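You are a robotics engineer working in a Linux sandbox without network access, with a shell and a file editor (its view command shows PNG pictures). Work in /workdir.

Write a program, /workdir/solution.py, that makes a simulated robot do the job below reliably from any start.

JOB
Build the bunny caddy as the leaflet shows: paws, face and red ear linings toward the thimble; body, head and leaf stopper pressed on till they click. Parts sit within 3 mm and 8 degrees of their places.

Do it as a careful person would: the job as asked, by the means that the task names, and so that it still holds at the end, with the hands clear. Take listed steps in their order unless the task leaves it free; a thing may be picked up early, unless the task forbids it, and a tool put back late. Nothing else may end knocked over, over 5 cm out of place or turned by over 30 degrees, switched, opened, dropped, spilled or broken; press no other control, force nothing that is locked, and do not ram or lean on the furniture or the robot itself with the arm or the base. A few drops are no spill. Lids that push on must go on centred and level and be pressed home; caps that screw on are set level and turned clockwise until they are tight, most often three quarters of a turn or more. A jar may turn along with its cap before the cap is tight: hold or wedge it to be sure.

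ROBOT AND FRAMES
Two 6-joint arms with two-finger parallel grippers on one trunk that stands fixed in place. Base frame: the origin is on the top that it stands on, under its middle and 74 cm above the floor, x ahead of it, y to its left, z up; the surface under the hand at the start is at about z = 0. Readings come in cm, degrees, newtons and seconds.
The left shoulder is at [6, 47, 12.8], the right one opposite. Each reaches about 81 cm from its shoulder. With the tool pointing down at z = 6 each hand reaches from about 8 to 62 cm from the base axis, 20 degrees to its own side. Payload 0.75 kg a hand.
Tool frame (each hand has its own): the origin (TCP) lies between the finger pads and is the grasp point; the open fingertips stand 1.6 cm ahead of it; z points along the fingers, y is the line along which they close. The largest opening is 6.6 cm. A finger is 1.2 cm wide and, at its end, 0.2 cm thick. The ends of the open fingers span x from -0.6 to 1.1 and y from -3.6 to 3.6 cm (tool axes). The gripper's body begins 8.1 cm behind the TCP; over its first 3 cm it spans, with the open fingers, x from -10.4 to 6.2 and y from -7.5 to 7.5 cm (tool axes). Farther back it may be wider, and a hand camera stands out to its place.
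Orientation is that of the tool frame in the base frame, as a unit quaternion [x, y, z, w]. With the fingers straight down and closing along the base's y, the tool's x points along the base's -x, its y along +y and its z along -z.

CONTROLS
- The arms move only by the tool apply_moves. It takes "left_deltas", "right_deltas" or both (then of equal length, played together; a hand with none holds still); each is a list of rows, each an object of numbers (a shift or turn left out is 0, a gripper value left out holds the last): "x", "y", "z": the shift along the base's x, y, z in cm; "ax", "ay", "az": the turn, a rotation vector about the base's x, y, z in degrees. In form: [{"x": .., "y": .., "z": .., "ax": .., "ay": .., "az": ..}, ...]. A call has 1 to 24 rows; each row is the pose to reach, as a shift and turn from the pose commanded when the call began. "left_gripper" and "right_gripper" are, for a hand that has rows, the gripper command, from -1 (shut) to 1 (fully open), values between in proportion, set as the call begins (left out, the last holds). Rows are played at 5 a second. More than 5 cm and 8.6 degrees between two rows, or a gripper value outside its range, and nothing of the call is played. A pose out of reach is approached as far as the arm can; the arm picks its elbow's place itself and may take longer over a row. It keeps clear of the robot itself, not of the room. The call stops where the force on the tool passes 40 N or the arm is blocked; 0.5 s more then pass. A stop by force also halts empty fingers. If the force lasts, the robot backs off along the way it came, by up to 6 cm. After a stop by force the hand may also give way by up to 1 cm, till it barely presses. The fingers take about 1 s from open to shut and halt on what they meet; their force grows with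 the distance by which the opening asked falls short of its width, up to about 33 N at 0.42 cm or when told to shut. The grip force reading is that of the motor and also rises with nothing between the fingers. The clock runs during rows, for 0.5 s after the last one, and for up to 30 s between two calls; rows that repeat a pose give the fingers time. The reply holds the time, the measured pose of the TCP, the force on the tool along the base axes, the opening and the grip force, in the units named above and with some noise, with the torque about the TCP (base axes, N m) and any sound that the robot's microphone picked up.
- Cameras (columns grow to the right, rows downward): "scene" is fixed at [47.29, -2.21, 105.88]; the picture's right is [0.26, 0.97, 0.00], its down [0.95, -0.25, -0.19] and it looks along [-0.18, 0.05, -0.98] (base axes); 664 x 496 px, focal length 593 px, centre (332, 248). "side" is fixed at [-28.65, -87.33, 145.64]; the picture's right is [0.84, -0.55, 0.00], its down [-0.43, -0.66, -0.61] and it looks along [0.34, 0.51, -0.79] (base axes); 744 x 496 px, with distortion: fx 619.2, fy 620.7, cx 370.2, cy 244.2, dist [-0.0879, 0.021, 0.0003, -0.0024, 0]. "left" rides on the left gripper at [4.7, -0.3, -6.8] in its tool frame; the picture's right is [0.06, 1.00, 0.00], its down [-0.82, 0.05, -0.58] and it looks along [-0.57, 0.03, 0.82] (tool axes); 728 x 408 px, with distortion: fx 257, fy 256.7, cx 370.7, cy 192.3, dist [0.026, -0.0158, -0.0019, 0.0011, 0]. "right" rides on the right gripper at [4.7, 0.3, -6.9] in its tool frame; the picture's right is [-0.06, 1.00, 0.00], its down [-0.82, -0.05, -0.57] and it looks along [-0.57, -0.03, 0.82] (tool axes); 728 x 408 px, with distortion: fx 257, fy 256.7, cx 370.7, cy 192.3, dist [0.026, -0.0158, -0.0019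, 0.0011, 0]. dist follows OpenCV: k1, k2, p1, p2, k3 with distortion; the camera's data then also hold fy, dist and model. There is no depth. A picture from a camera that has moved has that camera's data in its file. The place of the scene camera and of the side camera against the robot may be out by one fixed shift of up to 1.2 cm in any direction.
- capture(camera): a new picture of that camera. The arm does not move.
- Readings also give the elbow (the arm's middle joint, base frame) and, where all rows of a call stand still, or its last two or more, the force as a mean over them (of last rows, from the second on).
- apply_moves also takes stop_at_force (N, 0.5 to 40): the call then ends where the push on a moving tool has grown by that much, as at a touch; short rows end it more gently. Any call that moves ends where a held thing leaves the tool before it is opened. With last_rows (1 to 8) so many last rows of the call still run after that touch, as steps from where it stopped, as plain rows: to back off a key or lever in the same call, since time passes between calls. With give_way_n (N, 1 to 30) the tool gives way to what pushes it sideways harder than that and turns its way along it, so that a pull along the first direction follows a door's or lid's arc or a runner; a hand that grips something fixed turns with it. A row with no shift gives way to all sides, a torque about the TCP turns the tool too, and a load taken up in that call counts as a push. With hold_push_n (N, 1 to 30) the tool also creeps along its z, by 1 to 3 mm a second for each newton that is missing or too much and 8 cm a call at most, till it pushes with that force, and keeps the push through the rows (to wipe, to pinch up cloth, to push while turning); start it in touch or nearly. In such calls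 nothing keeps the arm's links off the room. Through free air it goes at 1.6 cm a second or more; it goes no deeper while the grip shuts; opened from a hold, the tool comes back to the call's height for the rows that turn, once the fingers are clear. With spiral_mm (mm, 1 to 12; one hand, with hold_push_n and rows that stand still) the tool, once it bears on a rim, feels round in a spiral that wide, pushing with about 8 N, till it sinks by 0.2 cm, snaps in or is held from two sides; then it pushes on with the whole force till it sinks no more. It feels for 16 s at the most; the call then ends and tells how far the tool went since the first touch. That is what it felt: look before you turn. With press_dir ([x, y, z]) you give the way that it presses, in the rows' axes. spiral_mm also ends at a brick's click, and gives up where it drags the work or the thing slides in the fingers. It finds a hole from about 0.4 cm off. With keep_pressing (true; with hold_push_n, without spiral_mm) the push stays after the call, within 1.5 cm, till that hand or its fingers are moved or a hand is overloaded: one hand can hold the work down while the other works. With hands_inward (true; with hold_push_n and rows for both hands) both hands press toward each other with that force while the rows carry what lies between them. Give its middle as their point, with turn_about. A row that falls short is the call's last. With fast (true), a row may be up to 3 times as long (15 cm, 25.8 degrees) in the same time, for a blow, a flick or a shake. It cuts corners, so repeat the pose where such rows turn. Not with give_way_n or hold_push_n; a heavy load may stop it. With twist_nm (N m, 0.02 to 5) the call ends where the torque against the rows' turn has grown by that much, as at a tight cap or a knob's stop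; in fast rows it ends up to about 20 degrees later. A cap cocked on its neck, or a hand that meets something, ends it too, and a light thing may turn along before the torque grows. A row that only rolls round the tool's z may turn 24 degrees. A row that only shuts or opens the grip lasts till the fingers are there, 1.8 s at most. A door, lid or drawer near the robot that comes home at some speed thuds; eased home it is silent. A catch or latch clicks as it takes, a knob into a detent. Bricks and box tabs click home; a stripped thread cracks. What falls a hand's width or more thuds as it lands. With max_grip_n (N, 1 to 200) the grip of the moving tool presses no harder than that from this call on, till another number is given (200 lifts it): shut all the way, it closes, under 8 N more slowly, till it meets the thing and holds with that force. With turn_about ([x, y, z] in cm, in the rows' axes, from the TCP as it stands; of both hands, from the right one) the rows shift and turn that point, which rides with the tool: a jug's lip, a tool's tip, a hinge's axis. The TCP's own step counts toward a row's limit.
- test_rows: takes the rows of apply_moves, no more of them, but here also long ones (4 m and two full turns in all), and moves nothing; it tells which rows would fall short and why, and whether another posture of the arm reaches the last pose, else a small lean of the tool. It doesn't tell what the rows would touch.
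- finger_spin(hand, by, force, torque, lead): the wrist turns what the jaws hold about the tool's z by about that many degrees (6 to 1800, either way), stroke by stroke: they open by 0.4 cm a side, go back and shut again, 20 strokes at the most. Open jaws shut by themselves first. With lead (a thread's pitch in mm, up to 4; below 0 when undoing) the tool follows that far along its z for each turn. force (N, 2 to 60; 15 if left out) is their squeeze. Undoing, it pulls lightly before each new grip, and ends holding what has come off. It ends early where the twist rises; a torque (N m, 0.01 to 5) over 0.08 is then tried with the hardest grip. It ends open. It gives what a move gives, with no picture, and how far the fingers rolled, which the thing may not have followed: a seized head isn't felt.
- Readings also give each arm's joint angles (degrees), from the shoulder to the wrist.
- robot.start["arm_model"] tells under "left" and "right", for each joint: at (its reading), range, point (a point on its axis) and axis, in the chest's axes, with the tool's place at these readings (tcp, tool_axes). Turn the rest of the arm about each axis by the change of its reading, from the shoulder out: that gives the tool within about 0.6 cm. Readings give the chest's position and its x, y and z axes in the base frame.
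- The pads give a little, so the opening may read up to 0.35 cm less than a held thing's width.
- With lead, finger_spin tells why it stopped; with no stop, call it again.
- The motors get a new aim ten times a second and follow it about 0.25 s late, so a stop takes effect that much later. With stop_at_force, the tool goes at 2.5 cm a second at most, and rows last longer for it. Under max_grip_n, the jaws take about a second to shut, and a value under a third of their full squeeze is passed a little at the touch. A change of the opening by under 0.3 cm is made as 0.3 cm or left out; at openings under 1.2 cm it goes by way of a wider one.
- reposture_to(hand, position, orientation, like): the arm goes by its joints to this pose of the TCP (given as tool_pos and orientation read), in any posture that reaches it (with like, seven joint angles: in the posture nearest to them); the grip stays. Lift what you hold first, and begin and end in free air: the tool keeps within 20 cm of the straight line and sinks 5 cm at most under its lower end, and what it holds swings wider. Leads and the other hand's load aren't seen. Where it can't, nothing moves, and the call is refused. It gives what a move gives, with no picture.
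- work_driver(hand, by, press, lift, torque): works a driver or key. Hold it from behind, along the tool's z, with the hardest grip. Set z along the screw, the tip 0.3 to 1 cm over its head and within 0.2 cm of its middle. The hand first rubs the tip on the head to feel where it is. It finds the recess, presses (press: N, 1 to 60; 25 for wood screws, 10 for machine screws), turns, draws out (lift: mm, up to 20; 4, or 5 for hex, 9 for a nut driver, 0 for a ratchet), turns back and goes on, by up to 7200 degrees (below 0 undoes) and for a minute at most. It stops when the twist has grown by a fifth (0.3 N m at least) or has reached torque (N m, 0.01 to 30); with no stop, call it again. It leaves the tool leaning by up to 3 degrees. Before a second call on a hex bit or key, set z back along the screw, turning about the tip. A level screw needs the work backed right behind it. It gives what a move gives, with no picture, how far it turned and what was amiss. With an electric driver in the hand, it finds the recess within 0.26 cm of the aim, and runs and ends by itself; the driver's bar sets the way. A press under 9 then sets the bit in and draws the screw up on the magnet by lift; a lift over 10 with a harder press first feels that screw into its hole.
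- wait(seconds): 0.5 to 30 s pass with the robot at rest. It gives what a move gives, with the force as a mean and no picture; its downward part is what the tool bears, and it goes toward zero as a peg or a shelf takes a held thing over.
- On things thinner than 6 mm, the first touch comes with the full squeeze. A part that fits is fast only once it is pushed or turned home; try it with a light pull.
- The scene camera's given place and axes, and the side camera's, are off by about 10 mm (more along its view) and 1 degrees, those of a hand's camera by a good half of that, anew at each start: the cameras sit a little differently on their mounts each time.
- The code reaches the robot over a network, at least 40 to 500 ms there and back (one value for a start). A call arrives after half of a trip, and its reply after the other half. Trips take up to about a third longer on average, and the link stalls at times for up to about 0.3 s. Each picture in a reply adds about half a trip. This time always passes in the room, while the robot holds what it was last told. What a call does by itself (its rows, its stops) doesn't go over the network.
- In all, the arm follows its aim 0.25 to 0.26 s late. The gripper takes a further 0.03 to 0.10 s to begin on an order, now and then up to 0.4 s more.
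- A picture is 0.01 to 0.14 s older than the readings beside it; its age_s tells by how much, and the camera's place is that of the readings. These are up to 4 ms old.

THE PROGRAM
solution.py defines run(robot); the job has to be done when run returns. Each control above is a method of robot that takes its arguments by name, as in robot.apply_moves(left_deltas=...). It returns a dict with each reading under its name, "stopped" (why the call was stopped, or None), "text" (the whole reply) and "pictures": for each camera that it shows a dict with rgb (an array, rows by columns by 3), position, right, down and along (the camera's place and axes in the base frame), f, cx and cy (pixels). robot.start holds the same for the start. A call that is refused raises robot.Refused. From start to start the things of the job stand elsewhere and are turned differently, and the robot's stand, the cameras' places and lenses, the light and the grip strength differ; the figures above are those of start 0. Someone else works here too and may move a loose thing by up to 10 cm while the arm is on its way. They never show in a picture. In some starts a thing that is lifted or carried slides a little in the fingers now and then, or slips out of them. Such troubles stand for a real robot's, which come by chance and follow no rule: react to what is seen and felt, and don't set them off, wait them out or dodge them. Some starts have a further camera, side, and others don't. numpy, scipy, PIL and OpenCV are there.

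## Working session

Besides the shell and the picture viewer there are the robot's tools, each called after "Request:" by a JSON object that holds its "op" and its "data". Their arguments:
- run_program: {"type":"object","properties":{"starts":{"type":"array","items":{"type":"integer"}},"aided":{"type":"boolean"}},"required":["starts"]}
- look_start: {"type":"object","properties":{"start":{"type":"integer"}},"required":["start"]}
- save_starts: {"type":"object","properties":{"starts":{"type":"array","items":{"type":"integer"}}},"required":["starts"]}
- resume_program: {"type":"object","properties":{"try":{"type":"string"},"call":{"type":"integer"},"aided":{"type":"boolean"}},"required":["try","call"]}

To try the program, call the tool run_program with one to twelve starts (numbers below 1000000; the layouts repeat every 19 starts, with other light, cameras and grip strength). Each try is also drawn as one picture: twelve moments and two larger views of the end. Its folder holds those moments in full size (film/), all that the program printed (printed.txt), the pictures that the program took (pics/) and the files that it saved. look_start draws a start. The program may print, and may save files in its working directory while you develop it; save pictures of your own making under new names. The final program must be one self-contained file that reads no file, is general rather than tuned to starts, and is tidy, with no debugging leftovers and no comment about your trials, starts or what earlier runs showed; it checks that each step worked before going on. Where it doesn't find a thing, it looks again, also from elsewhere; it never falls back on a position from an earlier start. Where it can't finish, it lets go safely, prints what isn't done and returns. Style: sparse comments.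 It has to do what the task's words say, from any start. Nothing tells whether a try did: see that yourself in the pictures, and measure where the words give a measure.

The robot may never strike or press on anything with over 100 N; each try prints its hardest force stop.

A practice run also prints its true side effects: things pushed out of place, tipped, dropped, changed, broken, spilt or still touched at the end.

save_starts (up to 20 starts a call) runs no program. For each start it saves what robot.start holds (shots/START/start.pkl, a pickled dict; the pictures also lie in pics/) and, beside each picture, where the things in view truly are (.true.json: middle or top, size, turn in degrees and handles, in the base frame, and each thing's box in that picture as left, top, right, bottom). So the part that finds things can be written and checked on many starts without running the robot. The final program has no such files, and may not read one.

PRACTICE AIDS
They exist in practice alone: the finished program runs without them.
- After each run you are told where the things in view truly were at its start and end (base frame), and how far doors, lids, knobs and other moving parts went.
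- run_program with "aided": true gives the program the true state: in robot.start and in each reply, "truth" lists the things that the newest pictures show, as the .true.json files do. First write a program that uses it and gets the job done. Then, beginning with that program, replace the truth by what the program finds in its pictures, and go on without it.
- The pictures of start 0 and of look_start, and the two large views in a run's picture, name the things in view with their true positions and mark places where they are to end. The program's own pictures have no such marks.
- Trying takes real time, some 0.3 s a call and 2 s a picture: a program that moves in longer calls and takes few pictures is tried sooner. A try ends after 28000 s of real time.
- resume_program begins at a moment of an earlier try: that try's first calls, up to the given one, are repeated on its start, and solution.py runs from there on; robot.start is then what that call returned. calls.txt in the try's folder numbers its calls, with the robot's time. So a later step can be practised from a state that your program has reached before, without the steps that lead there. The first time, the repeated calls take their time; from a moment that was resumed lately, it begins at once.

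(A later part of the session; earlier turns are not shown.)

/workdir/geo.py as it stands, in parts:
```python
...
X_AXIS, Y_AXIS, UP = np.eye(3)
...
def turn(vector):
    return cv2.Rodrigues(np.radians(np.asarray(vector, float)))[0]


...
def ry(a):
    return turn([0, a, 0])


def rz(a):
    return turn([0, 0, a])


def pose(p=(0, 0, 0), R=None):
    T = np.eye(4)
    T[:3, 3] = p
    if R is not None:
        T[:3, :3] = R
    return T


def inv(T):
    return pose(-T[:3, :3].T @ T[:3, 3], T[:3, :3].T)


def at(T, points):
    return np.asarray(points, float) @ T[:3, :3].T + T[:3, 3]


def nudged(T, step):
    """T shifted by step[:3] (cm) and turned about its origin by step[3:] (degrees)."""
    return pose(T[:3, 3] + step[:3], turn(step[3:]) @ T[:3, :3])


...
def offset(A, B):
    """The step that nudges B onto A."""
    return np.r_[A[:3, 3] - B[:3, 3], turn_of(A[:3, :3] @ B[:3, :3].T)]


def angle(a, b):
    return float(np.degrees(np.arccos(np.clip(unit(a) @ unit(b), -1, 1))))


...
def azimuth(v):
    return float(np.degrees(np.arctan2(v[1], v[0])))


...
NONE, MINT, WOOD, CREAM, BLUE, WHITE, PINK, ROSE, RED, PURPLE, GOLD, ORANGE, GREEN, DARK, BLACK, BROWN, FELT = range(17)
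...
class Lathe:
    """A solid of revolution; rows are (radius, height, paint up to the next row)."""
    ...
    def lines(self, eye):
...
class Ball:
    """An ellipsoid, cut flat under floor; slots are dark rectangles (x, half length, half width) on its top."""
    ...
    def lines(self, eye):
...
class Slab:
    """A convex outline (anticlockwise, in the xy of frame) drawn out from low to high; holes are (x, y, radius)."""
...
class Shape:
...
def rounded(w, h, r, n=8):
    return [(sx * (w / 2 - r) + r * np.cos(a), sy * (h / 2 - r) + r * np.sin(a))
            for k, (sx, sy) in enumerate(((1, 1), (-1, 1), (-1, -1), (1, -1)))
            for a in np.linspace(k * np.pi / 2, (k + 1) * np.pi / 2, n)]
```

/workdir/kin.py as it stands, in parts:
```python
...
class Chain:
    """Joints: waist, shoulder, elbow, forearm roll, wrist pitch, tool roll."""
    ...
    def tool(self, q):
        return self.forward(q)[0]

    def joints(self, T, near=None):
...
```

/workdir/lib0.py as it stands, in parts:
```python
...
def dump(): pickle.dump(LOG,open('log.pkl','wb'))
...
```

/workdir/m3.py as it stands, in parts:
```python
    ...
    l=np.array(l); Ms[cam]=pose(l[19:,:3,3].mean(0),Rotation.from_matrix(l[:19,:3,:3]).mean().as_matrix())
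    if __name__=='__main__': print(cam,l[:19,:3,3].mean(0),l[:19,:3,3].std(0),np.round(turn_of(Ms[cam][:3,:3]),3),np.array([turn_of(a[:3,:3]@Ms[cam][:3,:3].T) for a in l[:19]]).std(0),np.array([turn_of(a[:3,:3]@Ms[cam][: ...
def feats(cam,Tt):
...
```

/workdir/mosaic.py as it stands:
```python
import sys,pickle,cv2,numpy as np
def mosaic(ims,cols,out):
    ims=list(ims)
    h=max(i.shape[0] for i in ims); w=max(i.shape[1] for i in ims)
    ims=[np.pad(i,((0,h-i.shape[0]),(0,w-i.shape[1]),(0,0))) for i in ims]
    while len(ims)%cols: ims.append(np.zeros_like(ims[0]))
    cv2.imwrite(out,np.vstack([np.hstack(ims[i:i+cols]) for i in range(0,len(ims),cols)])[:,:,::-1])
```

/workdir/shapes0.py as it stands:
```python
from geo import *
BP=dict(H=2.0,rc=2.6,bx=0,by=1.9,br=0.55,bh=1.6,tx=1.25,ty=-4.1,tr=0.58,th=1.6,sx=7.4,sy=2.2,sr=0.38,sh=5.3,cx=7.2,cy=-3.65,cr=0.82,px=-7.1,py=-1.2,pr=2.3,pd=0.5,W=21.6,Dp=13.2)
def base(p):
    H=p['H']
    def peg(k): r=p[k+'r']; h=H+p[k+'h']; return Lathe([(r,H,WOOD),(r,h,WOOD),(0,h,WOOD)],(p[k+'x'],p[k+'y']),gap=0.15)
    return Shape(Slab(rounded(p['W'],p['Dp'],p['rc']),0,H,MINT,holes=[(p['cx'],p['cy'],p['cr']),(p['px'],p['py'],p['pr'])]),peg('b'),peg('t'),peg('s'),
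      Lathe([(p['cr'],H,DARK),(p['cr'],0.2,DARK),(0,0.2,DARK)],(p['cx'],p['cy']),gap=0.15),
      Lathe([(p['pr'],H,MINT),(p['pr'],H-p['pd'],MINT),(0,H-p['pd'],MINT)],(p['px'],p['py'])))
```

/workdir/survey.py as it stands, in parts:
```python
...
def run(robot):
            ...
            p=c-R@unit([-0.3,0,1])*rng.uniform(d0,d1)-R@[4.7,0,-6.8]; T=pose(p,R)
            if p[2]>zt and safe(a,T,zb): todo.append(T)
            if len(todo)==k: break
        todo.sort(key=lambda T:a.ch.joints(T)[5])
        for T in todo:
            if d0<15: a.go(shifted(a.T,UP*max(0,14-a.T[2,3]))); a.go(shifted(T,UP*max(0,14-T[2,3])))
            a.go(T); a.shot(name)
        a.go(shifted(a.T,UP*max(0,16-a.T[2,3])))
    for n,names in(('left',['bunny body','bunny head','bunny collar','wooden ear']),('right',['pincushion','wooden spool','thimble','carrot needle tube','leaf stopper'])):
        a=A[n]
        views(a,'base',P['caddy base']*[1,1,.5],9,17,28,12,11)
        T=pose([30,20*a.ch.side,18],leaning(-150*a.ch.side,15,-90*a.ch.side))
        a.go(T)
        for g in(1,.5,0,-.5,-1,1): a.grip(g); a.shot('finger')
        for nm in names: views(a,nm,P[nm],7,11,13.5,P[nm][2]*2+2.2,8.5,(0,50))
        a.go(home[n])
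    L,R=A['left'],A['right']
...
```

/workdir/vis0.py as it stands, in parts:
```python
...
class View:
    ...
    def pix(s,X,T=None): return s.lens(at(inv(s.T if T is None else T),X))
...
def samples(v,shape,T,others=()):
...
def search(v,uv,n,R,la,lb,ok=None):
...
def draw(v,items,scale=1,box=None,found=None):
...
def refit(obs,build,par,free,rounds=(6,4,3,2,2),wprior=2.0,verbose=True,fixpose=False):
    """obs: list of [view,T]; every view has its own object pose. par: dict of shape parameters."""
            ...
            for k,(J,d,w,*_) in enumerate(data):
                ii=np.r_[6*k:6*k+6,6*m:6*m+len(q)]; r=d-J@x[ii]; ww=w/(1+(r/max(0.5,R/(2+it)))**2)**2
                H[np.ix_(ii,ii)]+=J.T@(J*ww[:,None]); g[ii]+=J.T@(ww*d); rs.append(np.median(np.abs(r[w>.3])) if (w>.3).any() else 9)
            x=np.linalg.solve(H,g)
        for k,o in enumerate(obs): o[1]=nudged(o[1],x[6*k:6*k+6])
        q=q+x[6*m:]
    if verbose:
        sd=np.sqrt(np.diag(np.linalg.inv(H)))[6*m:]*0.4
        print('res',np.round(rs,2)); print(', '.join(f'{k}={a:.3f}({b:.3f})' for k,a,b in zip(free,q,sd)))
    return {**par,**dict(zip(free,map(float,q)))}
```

View /workdir/view/a.png

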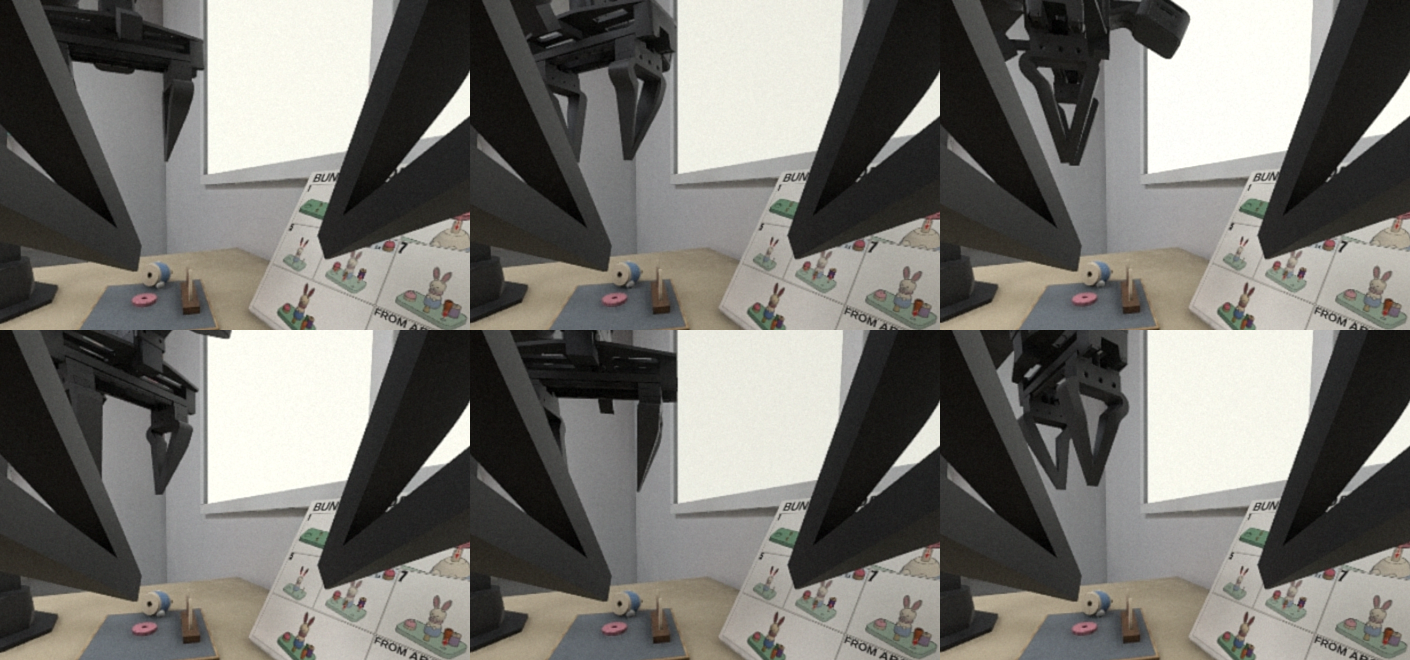

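View /workdir/view/b.png

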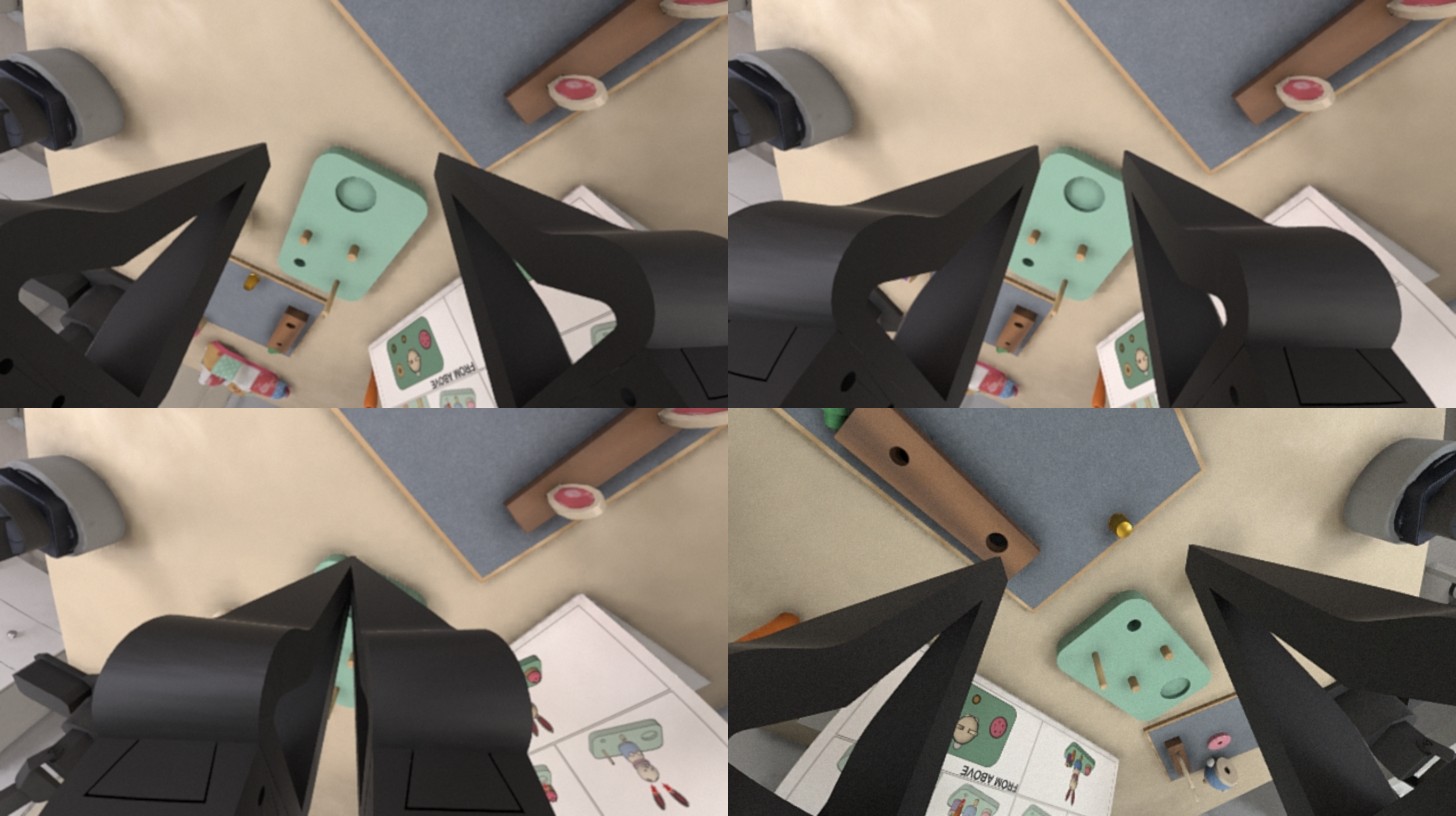

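```bash
cd /workdir; cat > m6.py <<'EOF'
# calibrate survey runs; store true camera poses
from vis0 import *
from shapes0 import *
from kin import *
import sys
p=pickle.load(open('m1.pkl','rb'))[0]; p.update(H=1.8,by=1.8,bx=0)
M0={'left':pose([4.72,-.31,-6.8],turn([-28.11,-26.43,83.65])),'right':pose([4.68,.29,-6.83],turn([-26.88,-28.52,90.24]))}
def coarse(v,T):
    a=v.img; m=((a[...,1]-a[...,0])>0.08)&((a[...,1]-a[...,2])>0.0)&((a[...,1]-a[...,2])<0.3)&(a[...,1]>4.4)
    S=cv2.GaussianBlur(np.where(a.mean(2)<np.log(62),0,np.where(m,1.,-1.)).astype('f4'),(0,0),2)
    rin=np.array(rounded(20.8,12.4,2.4)); rout=np.array(rounded(23.5,15.5,3))
    dens=lambda r:np.vstack([r+(np.roll(r,-1,0)-r)*s for s in np.linspace(0,1,6,endpoint=False)])
    g=np.stack(np.meshgrid(np.linspace(-10,10,21),np.linspace(-6,6,13)),-1).reshape(-1,2)
    P=np.r_[dens(rin),g,dens(rout)]; sg=np.r_[np.ones(len(P)-len(dens(rout))),-np.ones(len(dens(rout)))]; P=at(T,np.c_[P,np.full(len(P),2)])
    def sc(w):
        uv=v.pix(P,nudged(v.T,np.r_[0,0,0,w])).astype('f4'); return (cv2.remap(S,uv[None,:,0],uv[None,:,1],cv2.INTER_LINEAR)[0]*sg).sum()
    ws=np.stack(np.meshgrid(*[np.arange(-7,7.1,1.4)]*3),-1).reshape(-1,3)
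    w=ws[np.argmax([sc(w) for w in ws])]
    return v.T@inv(nudged(v.T,np.r_[0,0,0,w]))@T
def truecam(ch,cam,C,x):
    q=ch.joints(C@inv(M0[cam])); T=ch.tool(q+x[:6])
    S=pose(ch.shoulder); S=nudged(S,np.r_[x[12:17],0])@inv(S)
    T=S@T
    return T@nudged(M0[cam],x[6:12]),T
PR=np.r_[[2.5]*6,[.5]*3,[.6]*3,[.6]*3,.4,.4]
def calibrate(run,start):
    L=pickle.load(open(f'runs/{run}/log.pkl','rb')); d=pickle.load(open(f'shots/{start}/start.pkl','rb'))
    CH={n:Chain(d['arm_model'][n],d['chest position']) for n in M0}
    t=[t for t in json.load(open(f'shots/{start}/pics/000_scene.true.json'))['things'] if t['name']=='caddy base'][0]; Tb=pose([*t['centre'][:2],0],rz(t['yaw']))
    B=[l for l in L if l['tag']=='base']; obs=[]
    for l in B: v=View(l['pic']); obs.append([v,coarse(v,Tb)])
    refit(obs,base,p,[],rounds=(12,10,8,6,4,3,2,2),verbose=False)
    def res(x):
        r=[x[:17]/PR,x[17:34]/PR,x[34:]/[.03,.03,.3]]; T=nudged(Tb,np.r_[x[34:36],0,0,0,x[36]])
        for l,(v,To) in zip(B,obs):
            c=l['cam']; C=truecam(CH[c],c,v.T,x[:17] if c=='left' else x[17:34])[0]
            r.append(offset(C@inv(v.T)@To,T)*np.r_[[1/.03]*3,[1/.12]*3])
        return np.concatenate(r)
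    s=least_squares(res,np.zeros(37),loss='soft_l1',f_scale=2); x=s.x; np.set_printoptions(precision=2)
    print(run,x[:17],x[17:34],x[34:],np.sqrt((s.fun[37:].reshape(-1,6)**2).mean(0)),sep='\n')
    for l in L:
        c=l['cam']; X={'left':x[:17],'right':x[17:34]}
        if c in M0: l['C'],l['tool']=truecam(CH[c],c,View(l['pic']).T,X[c])
        l['tools']={n:truecam(CH[n],n,pose(l['read'][n+'_tool_pos'],Rotation.from_quat(l['read'][n+'_orientation']).as_matrix())@M0[n],X[n])[1] for n in M0}
    pickle.dump(L,open(f'runs/{run}/cal.pkl','wb'))
if __name__=='__main__':
    for a in sys.argv[1:]: calibrate(a,int(a.split('start')[1]))
EOF
python3 m6.py 007_start17 007_start3
cat >> shapes0.py <<'EOF'
def lathe(p,ks,paints,first=(),last=(),gap=0.15):
    return Lathe([*first,*[(p['r'+k],p['z'+k],c) for k,c in zip(ks,paints)],*last],gap=gap)
PAR={};BUILD={}
PAR['bunny body']=dict(rh=.65,r0=2.3,z0=0,r1=2.6,z1=.5,r2=2.68,z2=.95,r3=2.65,z3=1.8,r4=2.5,z4=2.6,r5=2.3,z5=3.4,r6=2.1,z6=4.1,r7=1.7,z7=5.1,r8=1.2,z8=5.8,rn=.5,zn=8.3,ty=3.0,tz=1.5,tr=.85,px=1.1,py=-1.85,pz=4.2,pr=.55)
BUILD['bunny body']=lambda p:Shape(lathe(p,'012345678',[CREAM,CREAM,BLUE,BLUE,BLUE,BLUE,CREAM,CREAM,CREAM],[(0,1.9,DARK),(p['rh'],1.9,DARK),(p['rh'],0,CREAM)],[(p['rn'],p['z8'],WOOD),(p['rn'],p['zn'],WOOD),(0,p['zn'],WOOD)]),
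   Ball((0,p['ty'],p['tz']),p['tr'],WHITE),*[Ball((s*p['px'],p['py'],p['pz']),p['pr'],CREAM) for s in(-1,1)])
PAR['bunny head']=dict(a=2.45,b=2.4,c=2.45,zc=2.35,sx=1.15,hx=.6,hy=.33,ex=.95,ey=-2.1,ez=2.9,er=.24,ny=-2.35,nz=2.2,nr=.27,cx=.45,cy=-2.1,cz=1.75,cr=.38,rh=.55,rf=.9)
BUILD['bunny head']=lambda p:Shape(Ball((0,0,p['zc']),(p['a'],p['b'],p['c']),CREAM,[(s*p['sx'],p['hx'],p['hy']) for s in(-1,1)],floor=0),Lathe([(0,0,DARK),(p['rh'],0,CREAM),(p['rf'],0,CREAM)],gap=.15),
   Ball((0,p['ny'],p['nz']),p['nr'],PINK),*[b for s in(-1,1) for b in(Ball((s*p['ex'],p['ey'],p['ez']),p['er'],DARK),Ball((s*p['cx'],p['cy'],p['cz']),p['cr'],WHITE))])
PAR['bunny collar']=dict(ri=.6,r0=2.1,z0=0,r1=2.25,z1=.45,r2=2.1,z2=.9)
BUILD['bunny collar']=lambda p:Shape(lathe(p,'012',[PINK]*3,[(p['ri'],0,PINK)],[(p['ri'],p['z2'],PINK),(p['ri'],0,PINK)]))
PAR['pincushion']=dict(r0=2.05,z0=0,r1=2.15,z1=1.8,r2=2.1,z2=2.4,r3=1.8,z3=3.05,r4=1.25,z4=3.55,r5=.6,z5=3.8,zt=3.9)
BUILD['pincushion']=lambda p:Shape(lathe(p,'012345',[WOOD]+[ROSE]*5,[(0,0,WOOD)],[(0,p['zt'],ROSE)]))
PAR['wooden spool']=dict(ri=.45,R=1.6,t=.35,r=1.45,h=4.2)
BUILD['wooden spool']=lambda p:Shape(Lathe([(p['ri'],0,WOOD),(p['R'],0,WOOD),(p['R'],p['t'],WOOD),(p['r'],p['t'],PURPLE),(p['r'],p['h']-p['t'],WOOD),(p['R'],p['h']-p['t'],WOOD),(p['R'],p['h'],WOOD),(p['ri'],p['h'],DARK),(p['ri'],0,DARK)],gap=.15))
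PAR['thimble']=dict(ri=.8,r0=.95,z0=0,r1=.95,z1=.25,r2=.88,z2=.35,r3=.75,z3=1.9,r4=.6,z4=2.15,zt=2.2)
BUILD['thimble']=lambda p:Shape(lathe(p,'01234',[GOLD]*5,[(0,2,GOLD),(.6,2,GOLD),(p['ri'],0,GOLD)],[(0,p['zt'],GOLD)],gap=.12))
PAR['carrot needle tube']=dict(r0=.6,z0=0,r1=.7,z1=.8,r2=.75,z2=1.6,r3=.9,z3=2.6,r4=1.08,z4=3.6,r5=1.2,z5=4.6,r6=1.22,z6=5.5,r7=1.05,z7=6.4,ri=.55)
BUILD['carrot needle tube']=lambda p:Shape(lathe(p,'01234567',[ORANGE]*8,[(0,0,ORANGE)],[(p['ri'],p['z7'],DARK),(p['ri'],3,DARK),(0,3,DARK)]))
PAR['leaf stopper']=dict(r0=.45,z0=0,r1=.65,z1=.9,r2=.72,z2=1.8,r3=.85,z3=2.8,r4=.5,z4=3.5)
BUILD['leaf stopper']=lambda p:Shape(lathe(p,'1234',[GREEN]*4,[(0,0,GREEN),(p['r0'],0,GREEN),(p['r0'],p['z1'],GREEN)],[(0,p['z4'],GREEN)],gap=.12))
EARF=pose(R=np.array([[1,0,0],[0,0,-1],[0,1,0.]]))
PAR['wooden ear']=dict(t=.3,w0=.55,z0=1.4,w1=.85,z1=2.3,w2=1.05,z2=3.8,w3=.95,z3=5.3,w4=.6,z4=6.6,w5=.25,z5=7.1,v0=.45,y0=2.0,v1=.72,y1=3.8,v2=.62,y2=5.3,v3=.25,y3=6.6)
def ear(p):
    sym=lambda h:h+[(-x,z) for x,z in h[::-1]]
    return Shape(Slab(sym([(p[f'w{i}'],p[f'z{i}']) for i in range(6)]),-p['t'],p['t'],CREAM,EARF,gap=.15),Slab(sym([(p['w0'],0),(p['w0'],p['z0']+.05)]),-p['t'],p['t'],CREAM,EARF,gap=.15),
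       Slab(sym([(p[f'v{i}'],p[f'y{i}']) for i in range(4)]),p['t'],p['t']+.01,RED,EARF,gap=.15))
BUILD['wooden ear']=ear
HALF={'bunny body':(0,.6,4.15),'bunny head':(0,-.1,2.4),'bunny collar':(0,0,.45),'pincushion':(0,0,2),'wooden spool':(0,0,2.1),'thimble':(0,0,1.1),'carrot needle tube':(0,0,3.2),'leaf stopper':(0,0,1.75),'wooden ear':(0,0,3.55)}
EOF
cat > m7.py <<'EOF'
from vis0 import *
from shapes0 import *
from mosaic import mosaic
import sys,os
def groups(name):
    G=[]
    for run in('007_start17','007_start3'):
        L=[l for l in pickle.load(open(f'runs/{run}/cal.pkl','rb')) if l['tag']==name]
        vs=[]
        for l in L: v=View(l['pic']); v.T=l['C']; vs.append(v)
        ts=[[t for t in l['truth'] if t['name']==name][-1] for l in L]
        keep=[i for i,t in enumerate(ts) if t['centre']==ts[-1]['centre'] and t['yaw']==ts[-1]['yaw']]
        G.append([[vs[i] for i in keep],ts[-1]])
    return G
def gfit(G,build,par,free,rounds,wprior=3.,sig=(.03,.1)):
    "G: list of [views,T]; shared pose per group, small per-view camera perturbations"
    p0=np.array([par[k] for k in free]); q=p0.copy(); mk=lambda q: build({**par,**dict(zip(free,q))})
    V=[(g,v) for g,(vs,T) in enumerate(G) for v in vs]; ng=len(G); nv=len(V); N=6*(ng+nv)+len(q)
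    for g,v in V:
        if not hasattr(v,'T0'): v.T0=v.T.copy()
    sh=mk(q)
    for R in rounds:
        data=[]
        for k,(g,v) in enumerate(V):
            T=G[g][1]; idx,X,uv,n,la,lb=samples(v,sh,T)
            if len(idx)<5: data.append(None); continue
            d,w=search(v,uv,n,R,la,lb); e=at(inv(T),v.T[:3,3]); J=np.zeros((len(idx),12+len(q)))
            gw=np.stack([((v.pix(X+1e-3*a)-uv)*n).sum(1)/1e-3 for a in np.eye(3)],1)
            J[:,:12]=np.c_[gw,np.radians(np.cross(X-T[:3,3],gw)),-gw,-np.radians(np.cross(X-v.T[:3,3],gw))]
            data.append([J,d,w,idx,gw,e,sh.lines(e)[0],np.r_[6*g:6*g+6,6*(ng+k):6*(ng+k)+6,6*(ng+nv):N]])
        for j in range(len(q)):
            for h in(2e-4,-2e-4):
                qq=q.copy(); qq[j]+=h; s2=mk(qq)
                if len(s2.lines(np.ones(3)*9)[0])==len(sh.lines(np.ones(3)*9)[0]): break
            else: continue
            for (g,v),D in zip(V,data):
                if D: D[0][:,12+j]=np.nan_to_num((((s2.lines(D[5])[0]-D[6])[D[3]]@G[g][1][:3,:3].T)*D[4]).sum(1)/h)
        x=np.zeros(N); pv=np.repeat(1/np.array(sig)**2,3)*.5
        for it in range(5):
            dg=np.r_[np.tile([1,1,1,.003,.003,.003],ng),np.tile(pv,nv),np.full(len(q),wprior**2)]; H=np.diag(dg)
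            b=dg*np.r_[np.zeros(6*ng),np.concatenate([offset(v.T0,v.T) for g,v in V]),p0-q]; sc=0;tot=0
            for D in data:
                if not D: continue
                J,d,w=D[:3]; ii=D[7]; r=d-J@x[ii]; ww=w/(1+(r/max(0.6,R/(2+it)))**2)**2
                H[np.ix_(ii,ii)]+=J.T@(J*ww[:,None]); b[ii]+=J.T@(ww*d); sc+=(w*np.exp(-r*r)).sum(); tot+=len(w)
            x=np.linalg.solve(H,b)
        for g in range(ng): G[g][1]=nudged(G[g][1],x[6*g:6*g+6])
        for k,(g,v) in enumerate(V): v.T=nudged(v.T,x[6*(ng+k):6*(ng+k)+6])
        if len(q): q=q+x[6*(ng+nv):]; sh=mk(q)
    return {**par,**dict(zip(free,map(float,q)))},sc/tot
FIX={'bunny body':'z0 z3 z4 z5','bunny head':'zc','bunny collar':'z0 z1','pincushion':'z0 z2 z3 z4 r5','wooden spool':'','thimble':'z0 z1 z2 ri','carrot needle tube':'z0 z1 z2 z3 z4 z5 z6','leaf stopper':'z0 z2','wooden ear':'z0'}
if __name__=='__main__':
  store=pickle.load(open('m7.pkl','rb')) if os.path.exists('m7.pkl') else {}
  for name in sys.argv[1:]:
    G=groups(name); par=PAR[name]; B=BUILD[name]; TR=[t for vs,t in G]
    for gi,g in enumerate(G):
        t=g[1]; best=(-1,None); Rs=[]
        if name in store: g[1]=store[name][1][gi]; continue
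        if t['tilt']==0: Rs=[rz(t['yaw'])]
        elif name in('bunny body','bunny head'):
            for roll in range(0,360,15):
                R=ry(t['tilt'])@rz(roll); Rs.append(rz(t['yaw']-azimuth(R[:,0]))@R)
        else: Rs=[rz(a)@ry(t['tilt']) for a in range(0,360,20)]
        for R in Rs:
            vs=g[0][::2]; h=[[vs,pose(t['centre']-R@HALF[name],R)]]
            s=gfit(h,B,par,[],(10,7,5,3),sig=(.001,.001))[1]
            if s>best[0]: best=(s,h[0][1])
        g[1]=best[1]
    gfit(G,B,par,[],(6,4))
    par,s=gfit(G,B,par,[k for k in par if k not in FIX[name].split()],(6,5,4,3,3,2,2))
    print(name,round(s,2),', '.join(f'{k}={a:.3f}' for k,a in par.items()))
    ims=[]
    for (vs,T),t in zip(G,TR):
        print('   centre err',at(T,HALF[name])-t['centre'],'yaw',round(azimuth(T[:3,0]),1),t['yaw'],'tilt',round(angle(T[:3,2],UP),1),t['tilt'],'origin z',T[2,3].round(2))
        for v in vs[:4]:
            c=v.pix(at(T,HALF[name])).astype(int); r=int(max(HALF[name][2],1.2 if 'collar' not in name else 2)*1.35*257/12)
            ims.append(cv2.resize(draw(v,[(B(par),T)],200/r,(c[0]-r,c[1]-r,c[0]+r,c[1]+r)),(400,400))[::-1,::-1])
    store[name]=(par,[g[1] for g in G]); mosaic(ims,4,f'view/{name.split()[-1]}.png')
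  pickle.dump(store,open('m7.pkl','wb'))
EOF
time python3 m7.py 'bunny body' 'bunny head' 'bunny collar' pincushion 'wooden spool' thimble 'carrot needle tube' 'leaf stopper' 'wooden ear'
```

```text
007_start17
[-0.34  0.22 -0.17  0.5   2.62 -3.56  0.39 -0.14 -0.    0.12  0.09 -0.15  0.88  0.22 -0.45  0.05 -0.09]
[-0.65  0.04  0.14  2.85  2.08 -2.23 -0.2   0.09  0.63 -0.28  0.11 -0.13  0.78 -0.41 -0.44  0.21  0.1 ]
[-0.    0.   -0.02]
[0.58 0.44 0.68 0.34 0.53 0.52]
007_start3
[-1.63  0.23  0.26  4.83  0.12  0.69  0.52  0.73 -0.51  0.33 -0.28 -0.03  0.29 -0.45 -0.2   0.31 -0.11]
[ 1.14  0.06  0.82 -3.98 -0.46  1.09 -0.11  0.13  0.07 -0.03  0.03  0.05  0.2   0.38 -0.47  0.05 -0.29]
[-0.    0.    0.01]
[0.63 0.5  0.73 0.51 0.7  0.68]
bunny body 0.75 rh=0.650, r0=2.306, z0=0.000, r1=2.570, z1=0.485, r2=2.664, z2=0.644, r3=2.740, z3=1.800, r4=2.707, z4=2.600, r5=2.584, z5=3.400, r6=2.499, z6=3.863, r7=1.857, z7=5.549, r8=1.316, z8=6.211, rn=0.497, zn=8.283, ty=2.897, tz=1.315, tr=0.897, px=1.096, py=-2.160, pz=4.193, pr=0.648
   centre err [-0.109 -0.064 -0.602] yaw -82.1 -82.0 tilt 101.3 101 origin z 2.66
   centre err [ 0.05  -0.094 -0.486] yaw -36.0 -36.0 tilt 101.8 101 origin z 3.55
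bunny head 0.62 a=2.615, b=2.614, c=2.603, zc=2.350, sx=1.133, hx=0.466, hy=0.305, ex=0.928, ey=-2.057, ez=2.959, er=0.298, ny=-2.350, nz=2.200, nr=0.270, cx=0.419, cy=-2.089, cz=1.763, cr=0.352, rh=0.490, rf=0.490
   centre err [ 0.001  0.18  -0.487] yaw -14.6 -16.0 tilt 131.7 131 origin z 3.38
   centre err [-0.031 -0.108 -0.711] yaw -37.0 -37.0 tilt 0.2 0 origin z -0.71
bunny collar 0.32 ri=0.714, r0=2.322, z0=0.000, r1=2.336, z1=0.450, r2=2.108, z2=0.093
   centre err [-0.008  0.076 -0.178] yaw -85.9 -86.0 tilt 0.3 0 origin z 0.67
   centre err [ 0.097 -0.03  -0.185] yaw -103.7 -103.0 tilt 2.2 0 origin z 0.67
pincushion 0.77 r0=2.217, z0=0.000, r1=2.177, z1=1.975, r2=2.165, z2=2.400, r3=1.924, z3=3.050, r4=1.427, z4=3.550, r5=0.600, z5=3.964, zt=3.900
   centre err [-0.046  0.002 -0.421] yaw 101.9 13.0 tilt 20.1 20 origin z 0.3
   centre err [-0.04   0.034 -0.44 ] yaw -161.9 -162.0 tilt 0.2 0 origin z 0.36
wooden spool 0.67 ri=0.441, R=1.699, t=0.332, r=1.619, h=4.229
   centre err [-0.028 -0.006 -0.586] yaw -74.5 -76.0 tilt 0.1 0 origin z -0.59
   centre err [ 0.028  0.117 -0.556] yaw 84.1 -90.0 tilt 90.0 90 origin z 1.04
thimble 0.65 ri=0.800, r0=0.971, z0=0.000, r1=0.995, z1=0.250, r2=0.873, z2=0.350, r3=0.772, z3=1.879, r4=0.678, z4=2.133, zt=2.200
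   centre err [ 0.044 -0.022 -0.593] yaw -60.2 -60.0 tilt 0.2 0 origin z -0.59
   centre err [ 0.008  0.03  -0.55 ] yaw 38.9 39.0 tilt 0.2 0 origin z 0.25Traceback (most recent call last):
  File "/workdir/m7.py", line 55, in <module>
    G=groups(name); par=PAR[name]; B=BUILD[name]; TR=[t for vs,t in G]
  File "/workdir/m7.py", line 13, in groups
    G.append([[vs[i] for i in keep],ts[-1]])
                                    ~~^^^^
IndexError: list index out of range

real	0m9.369s
user	0m9.294s
sys	0m0.280s
```

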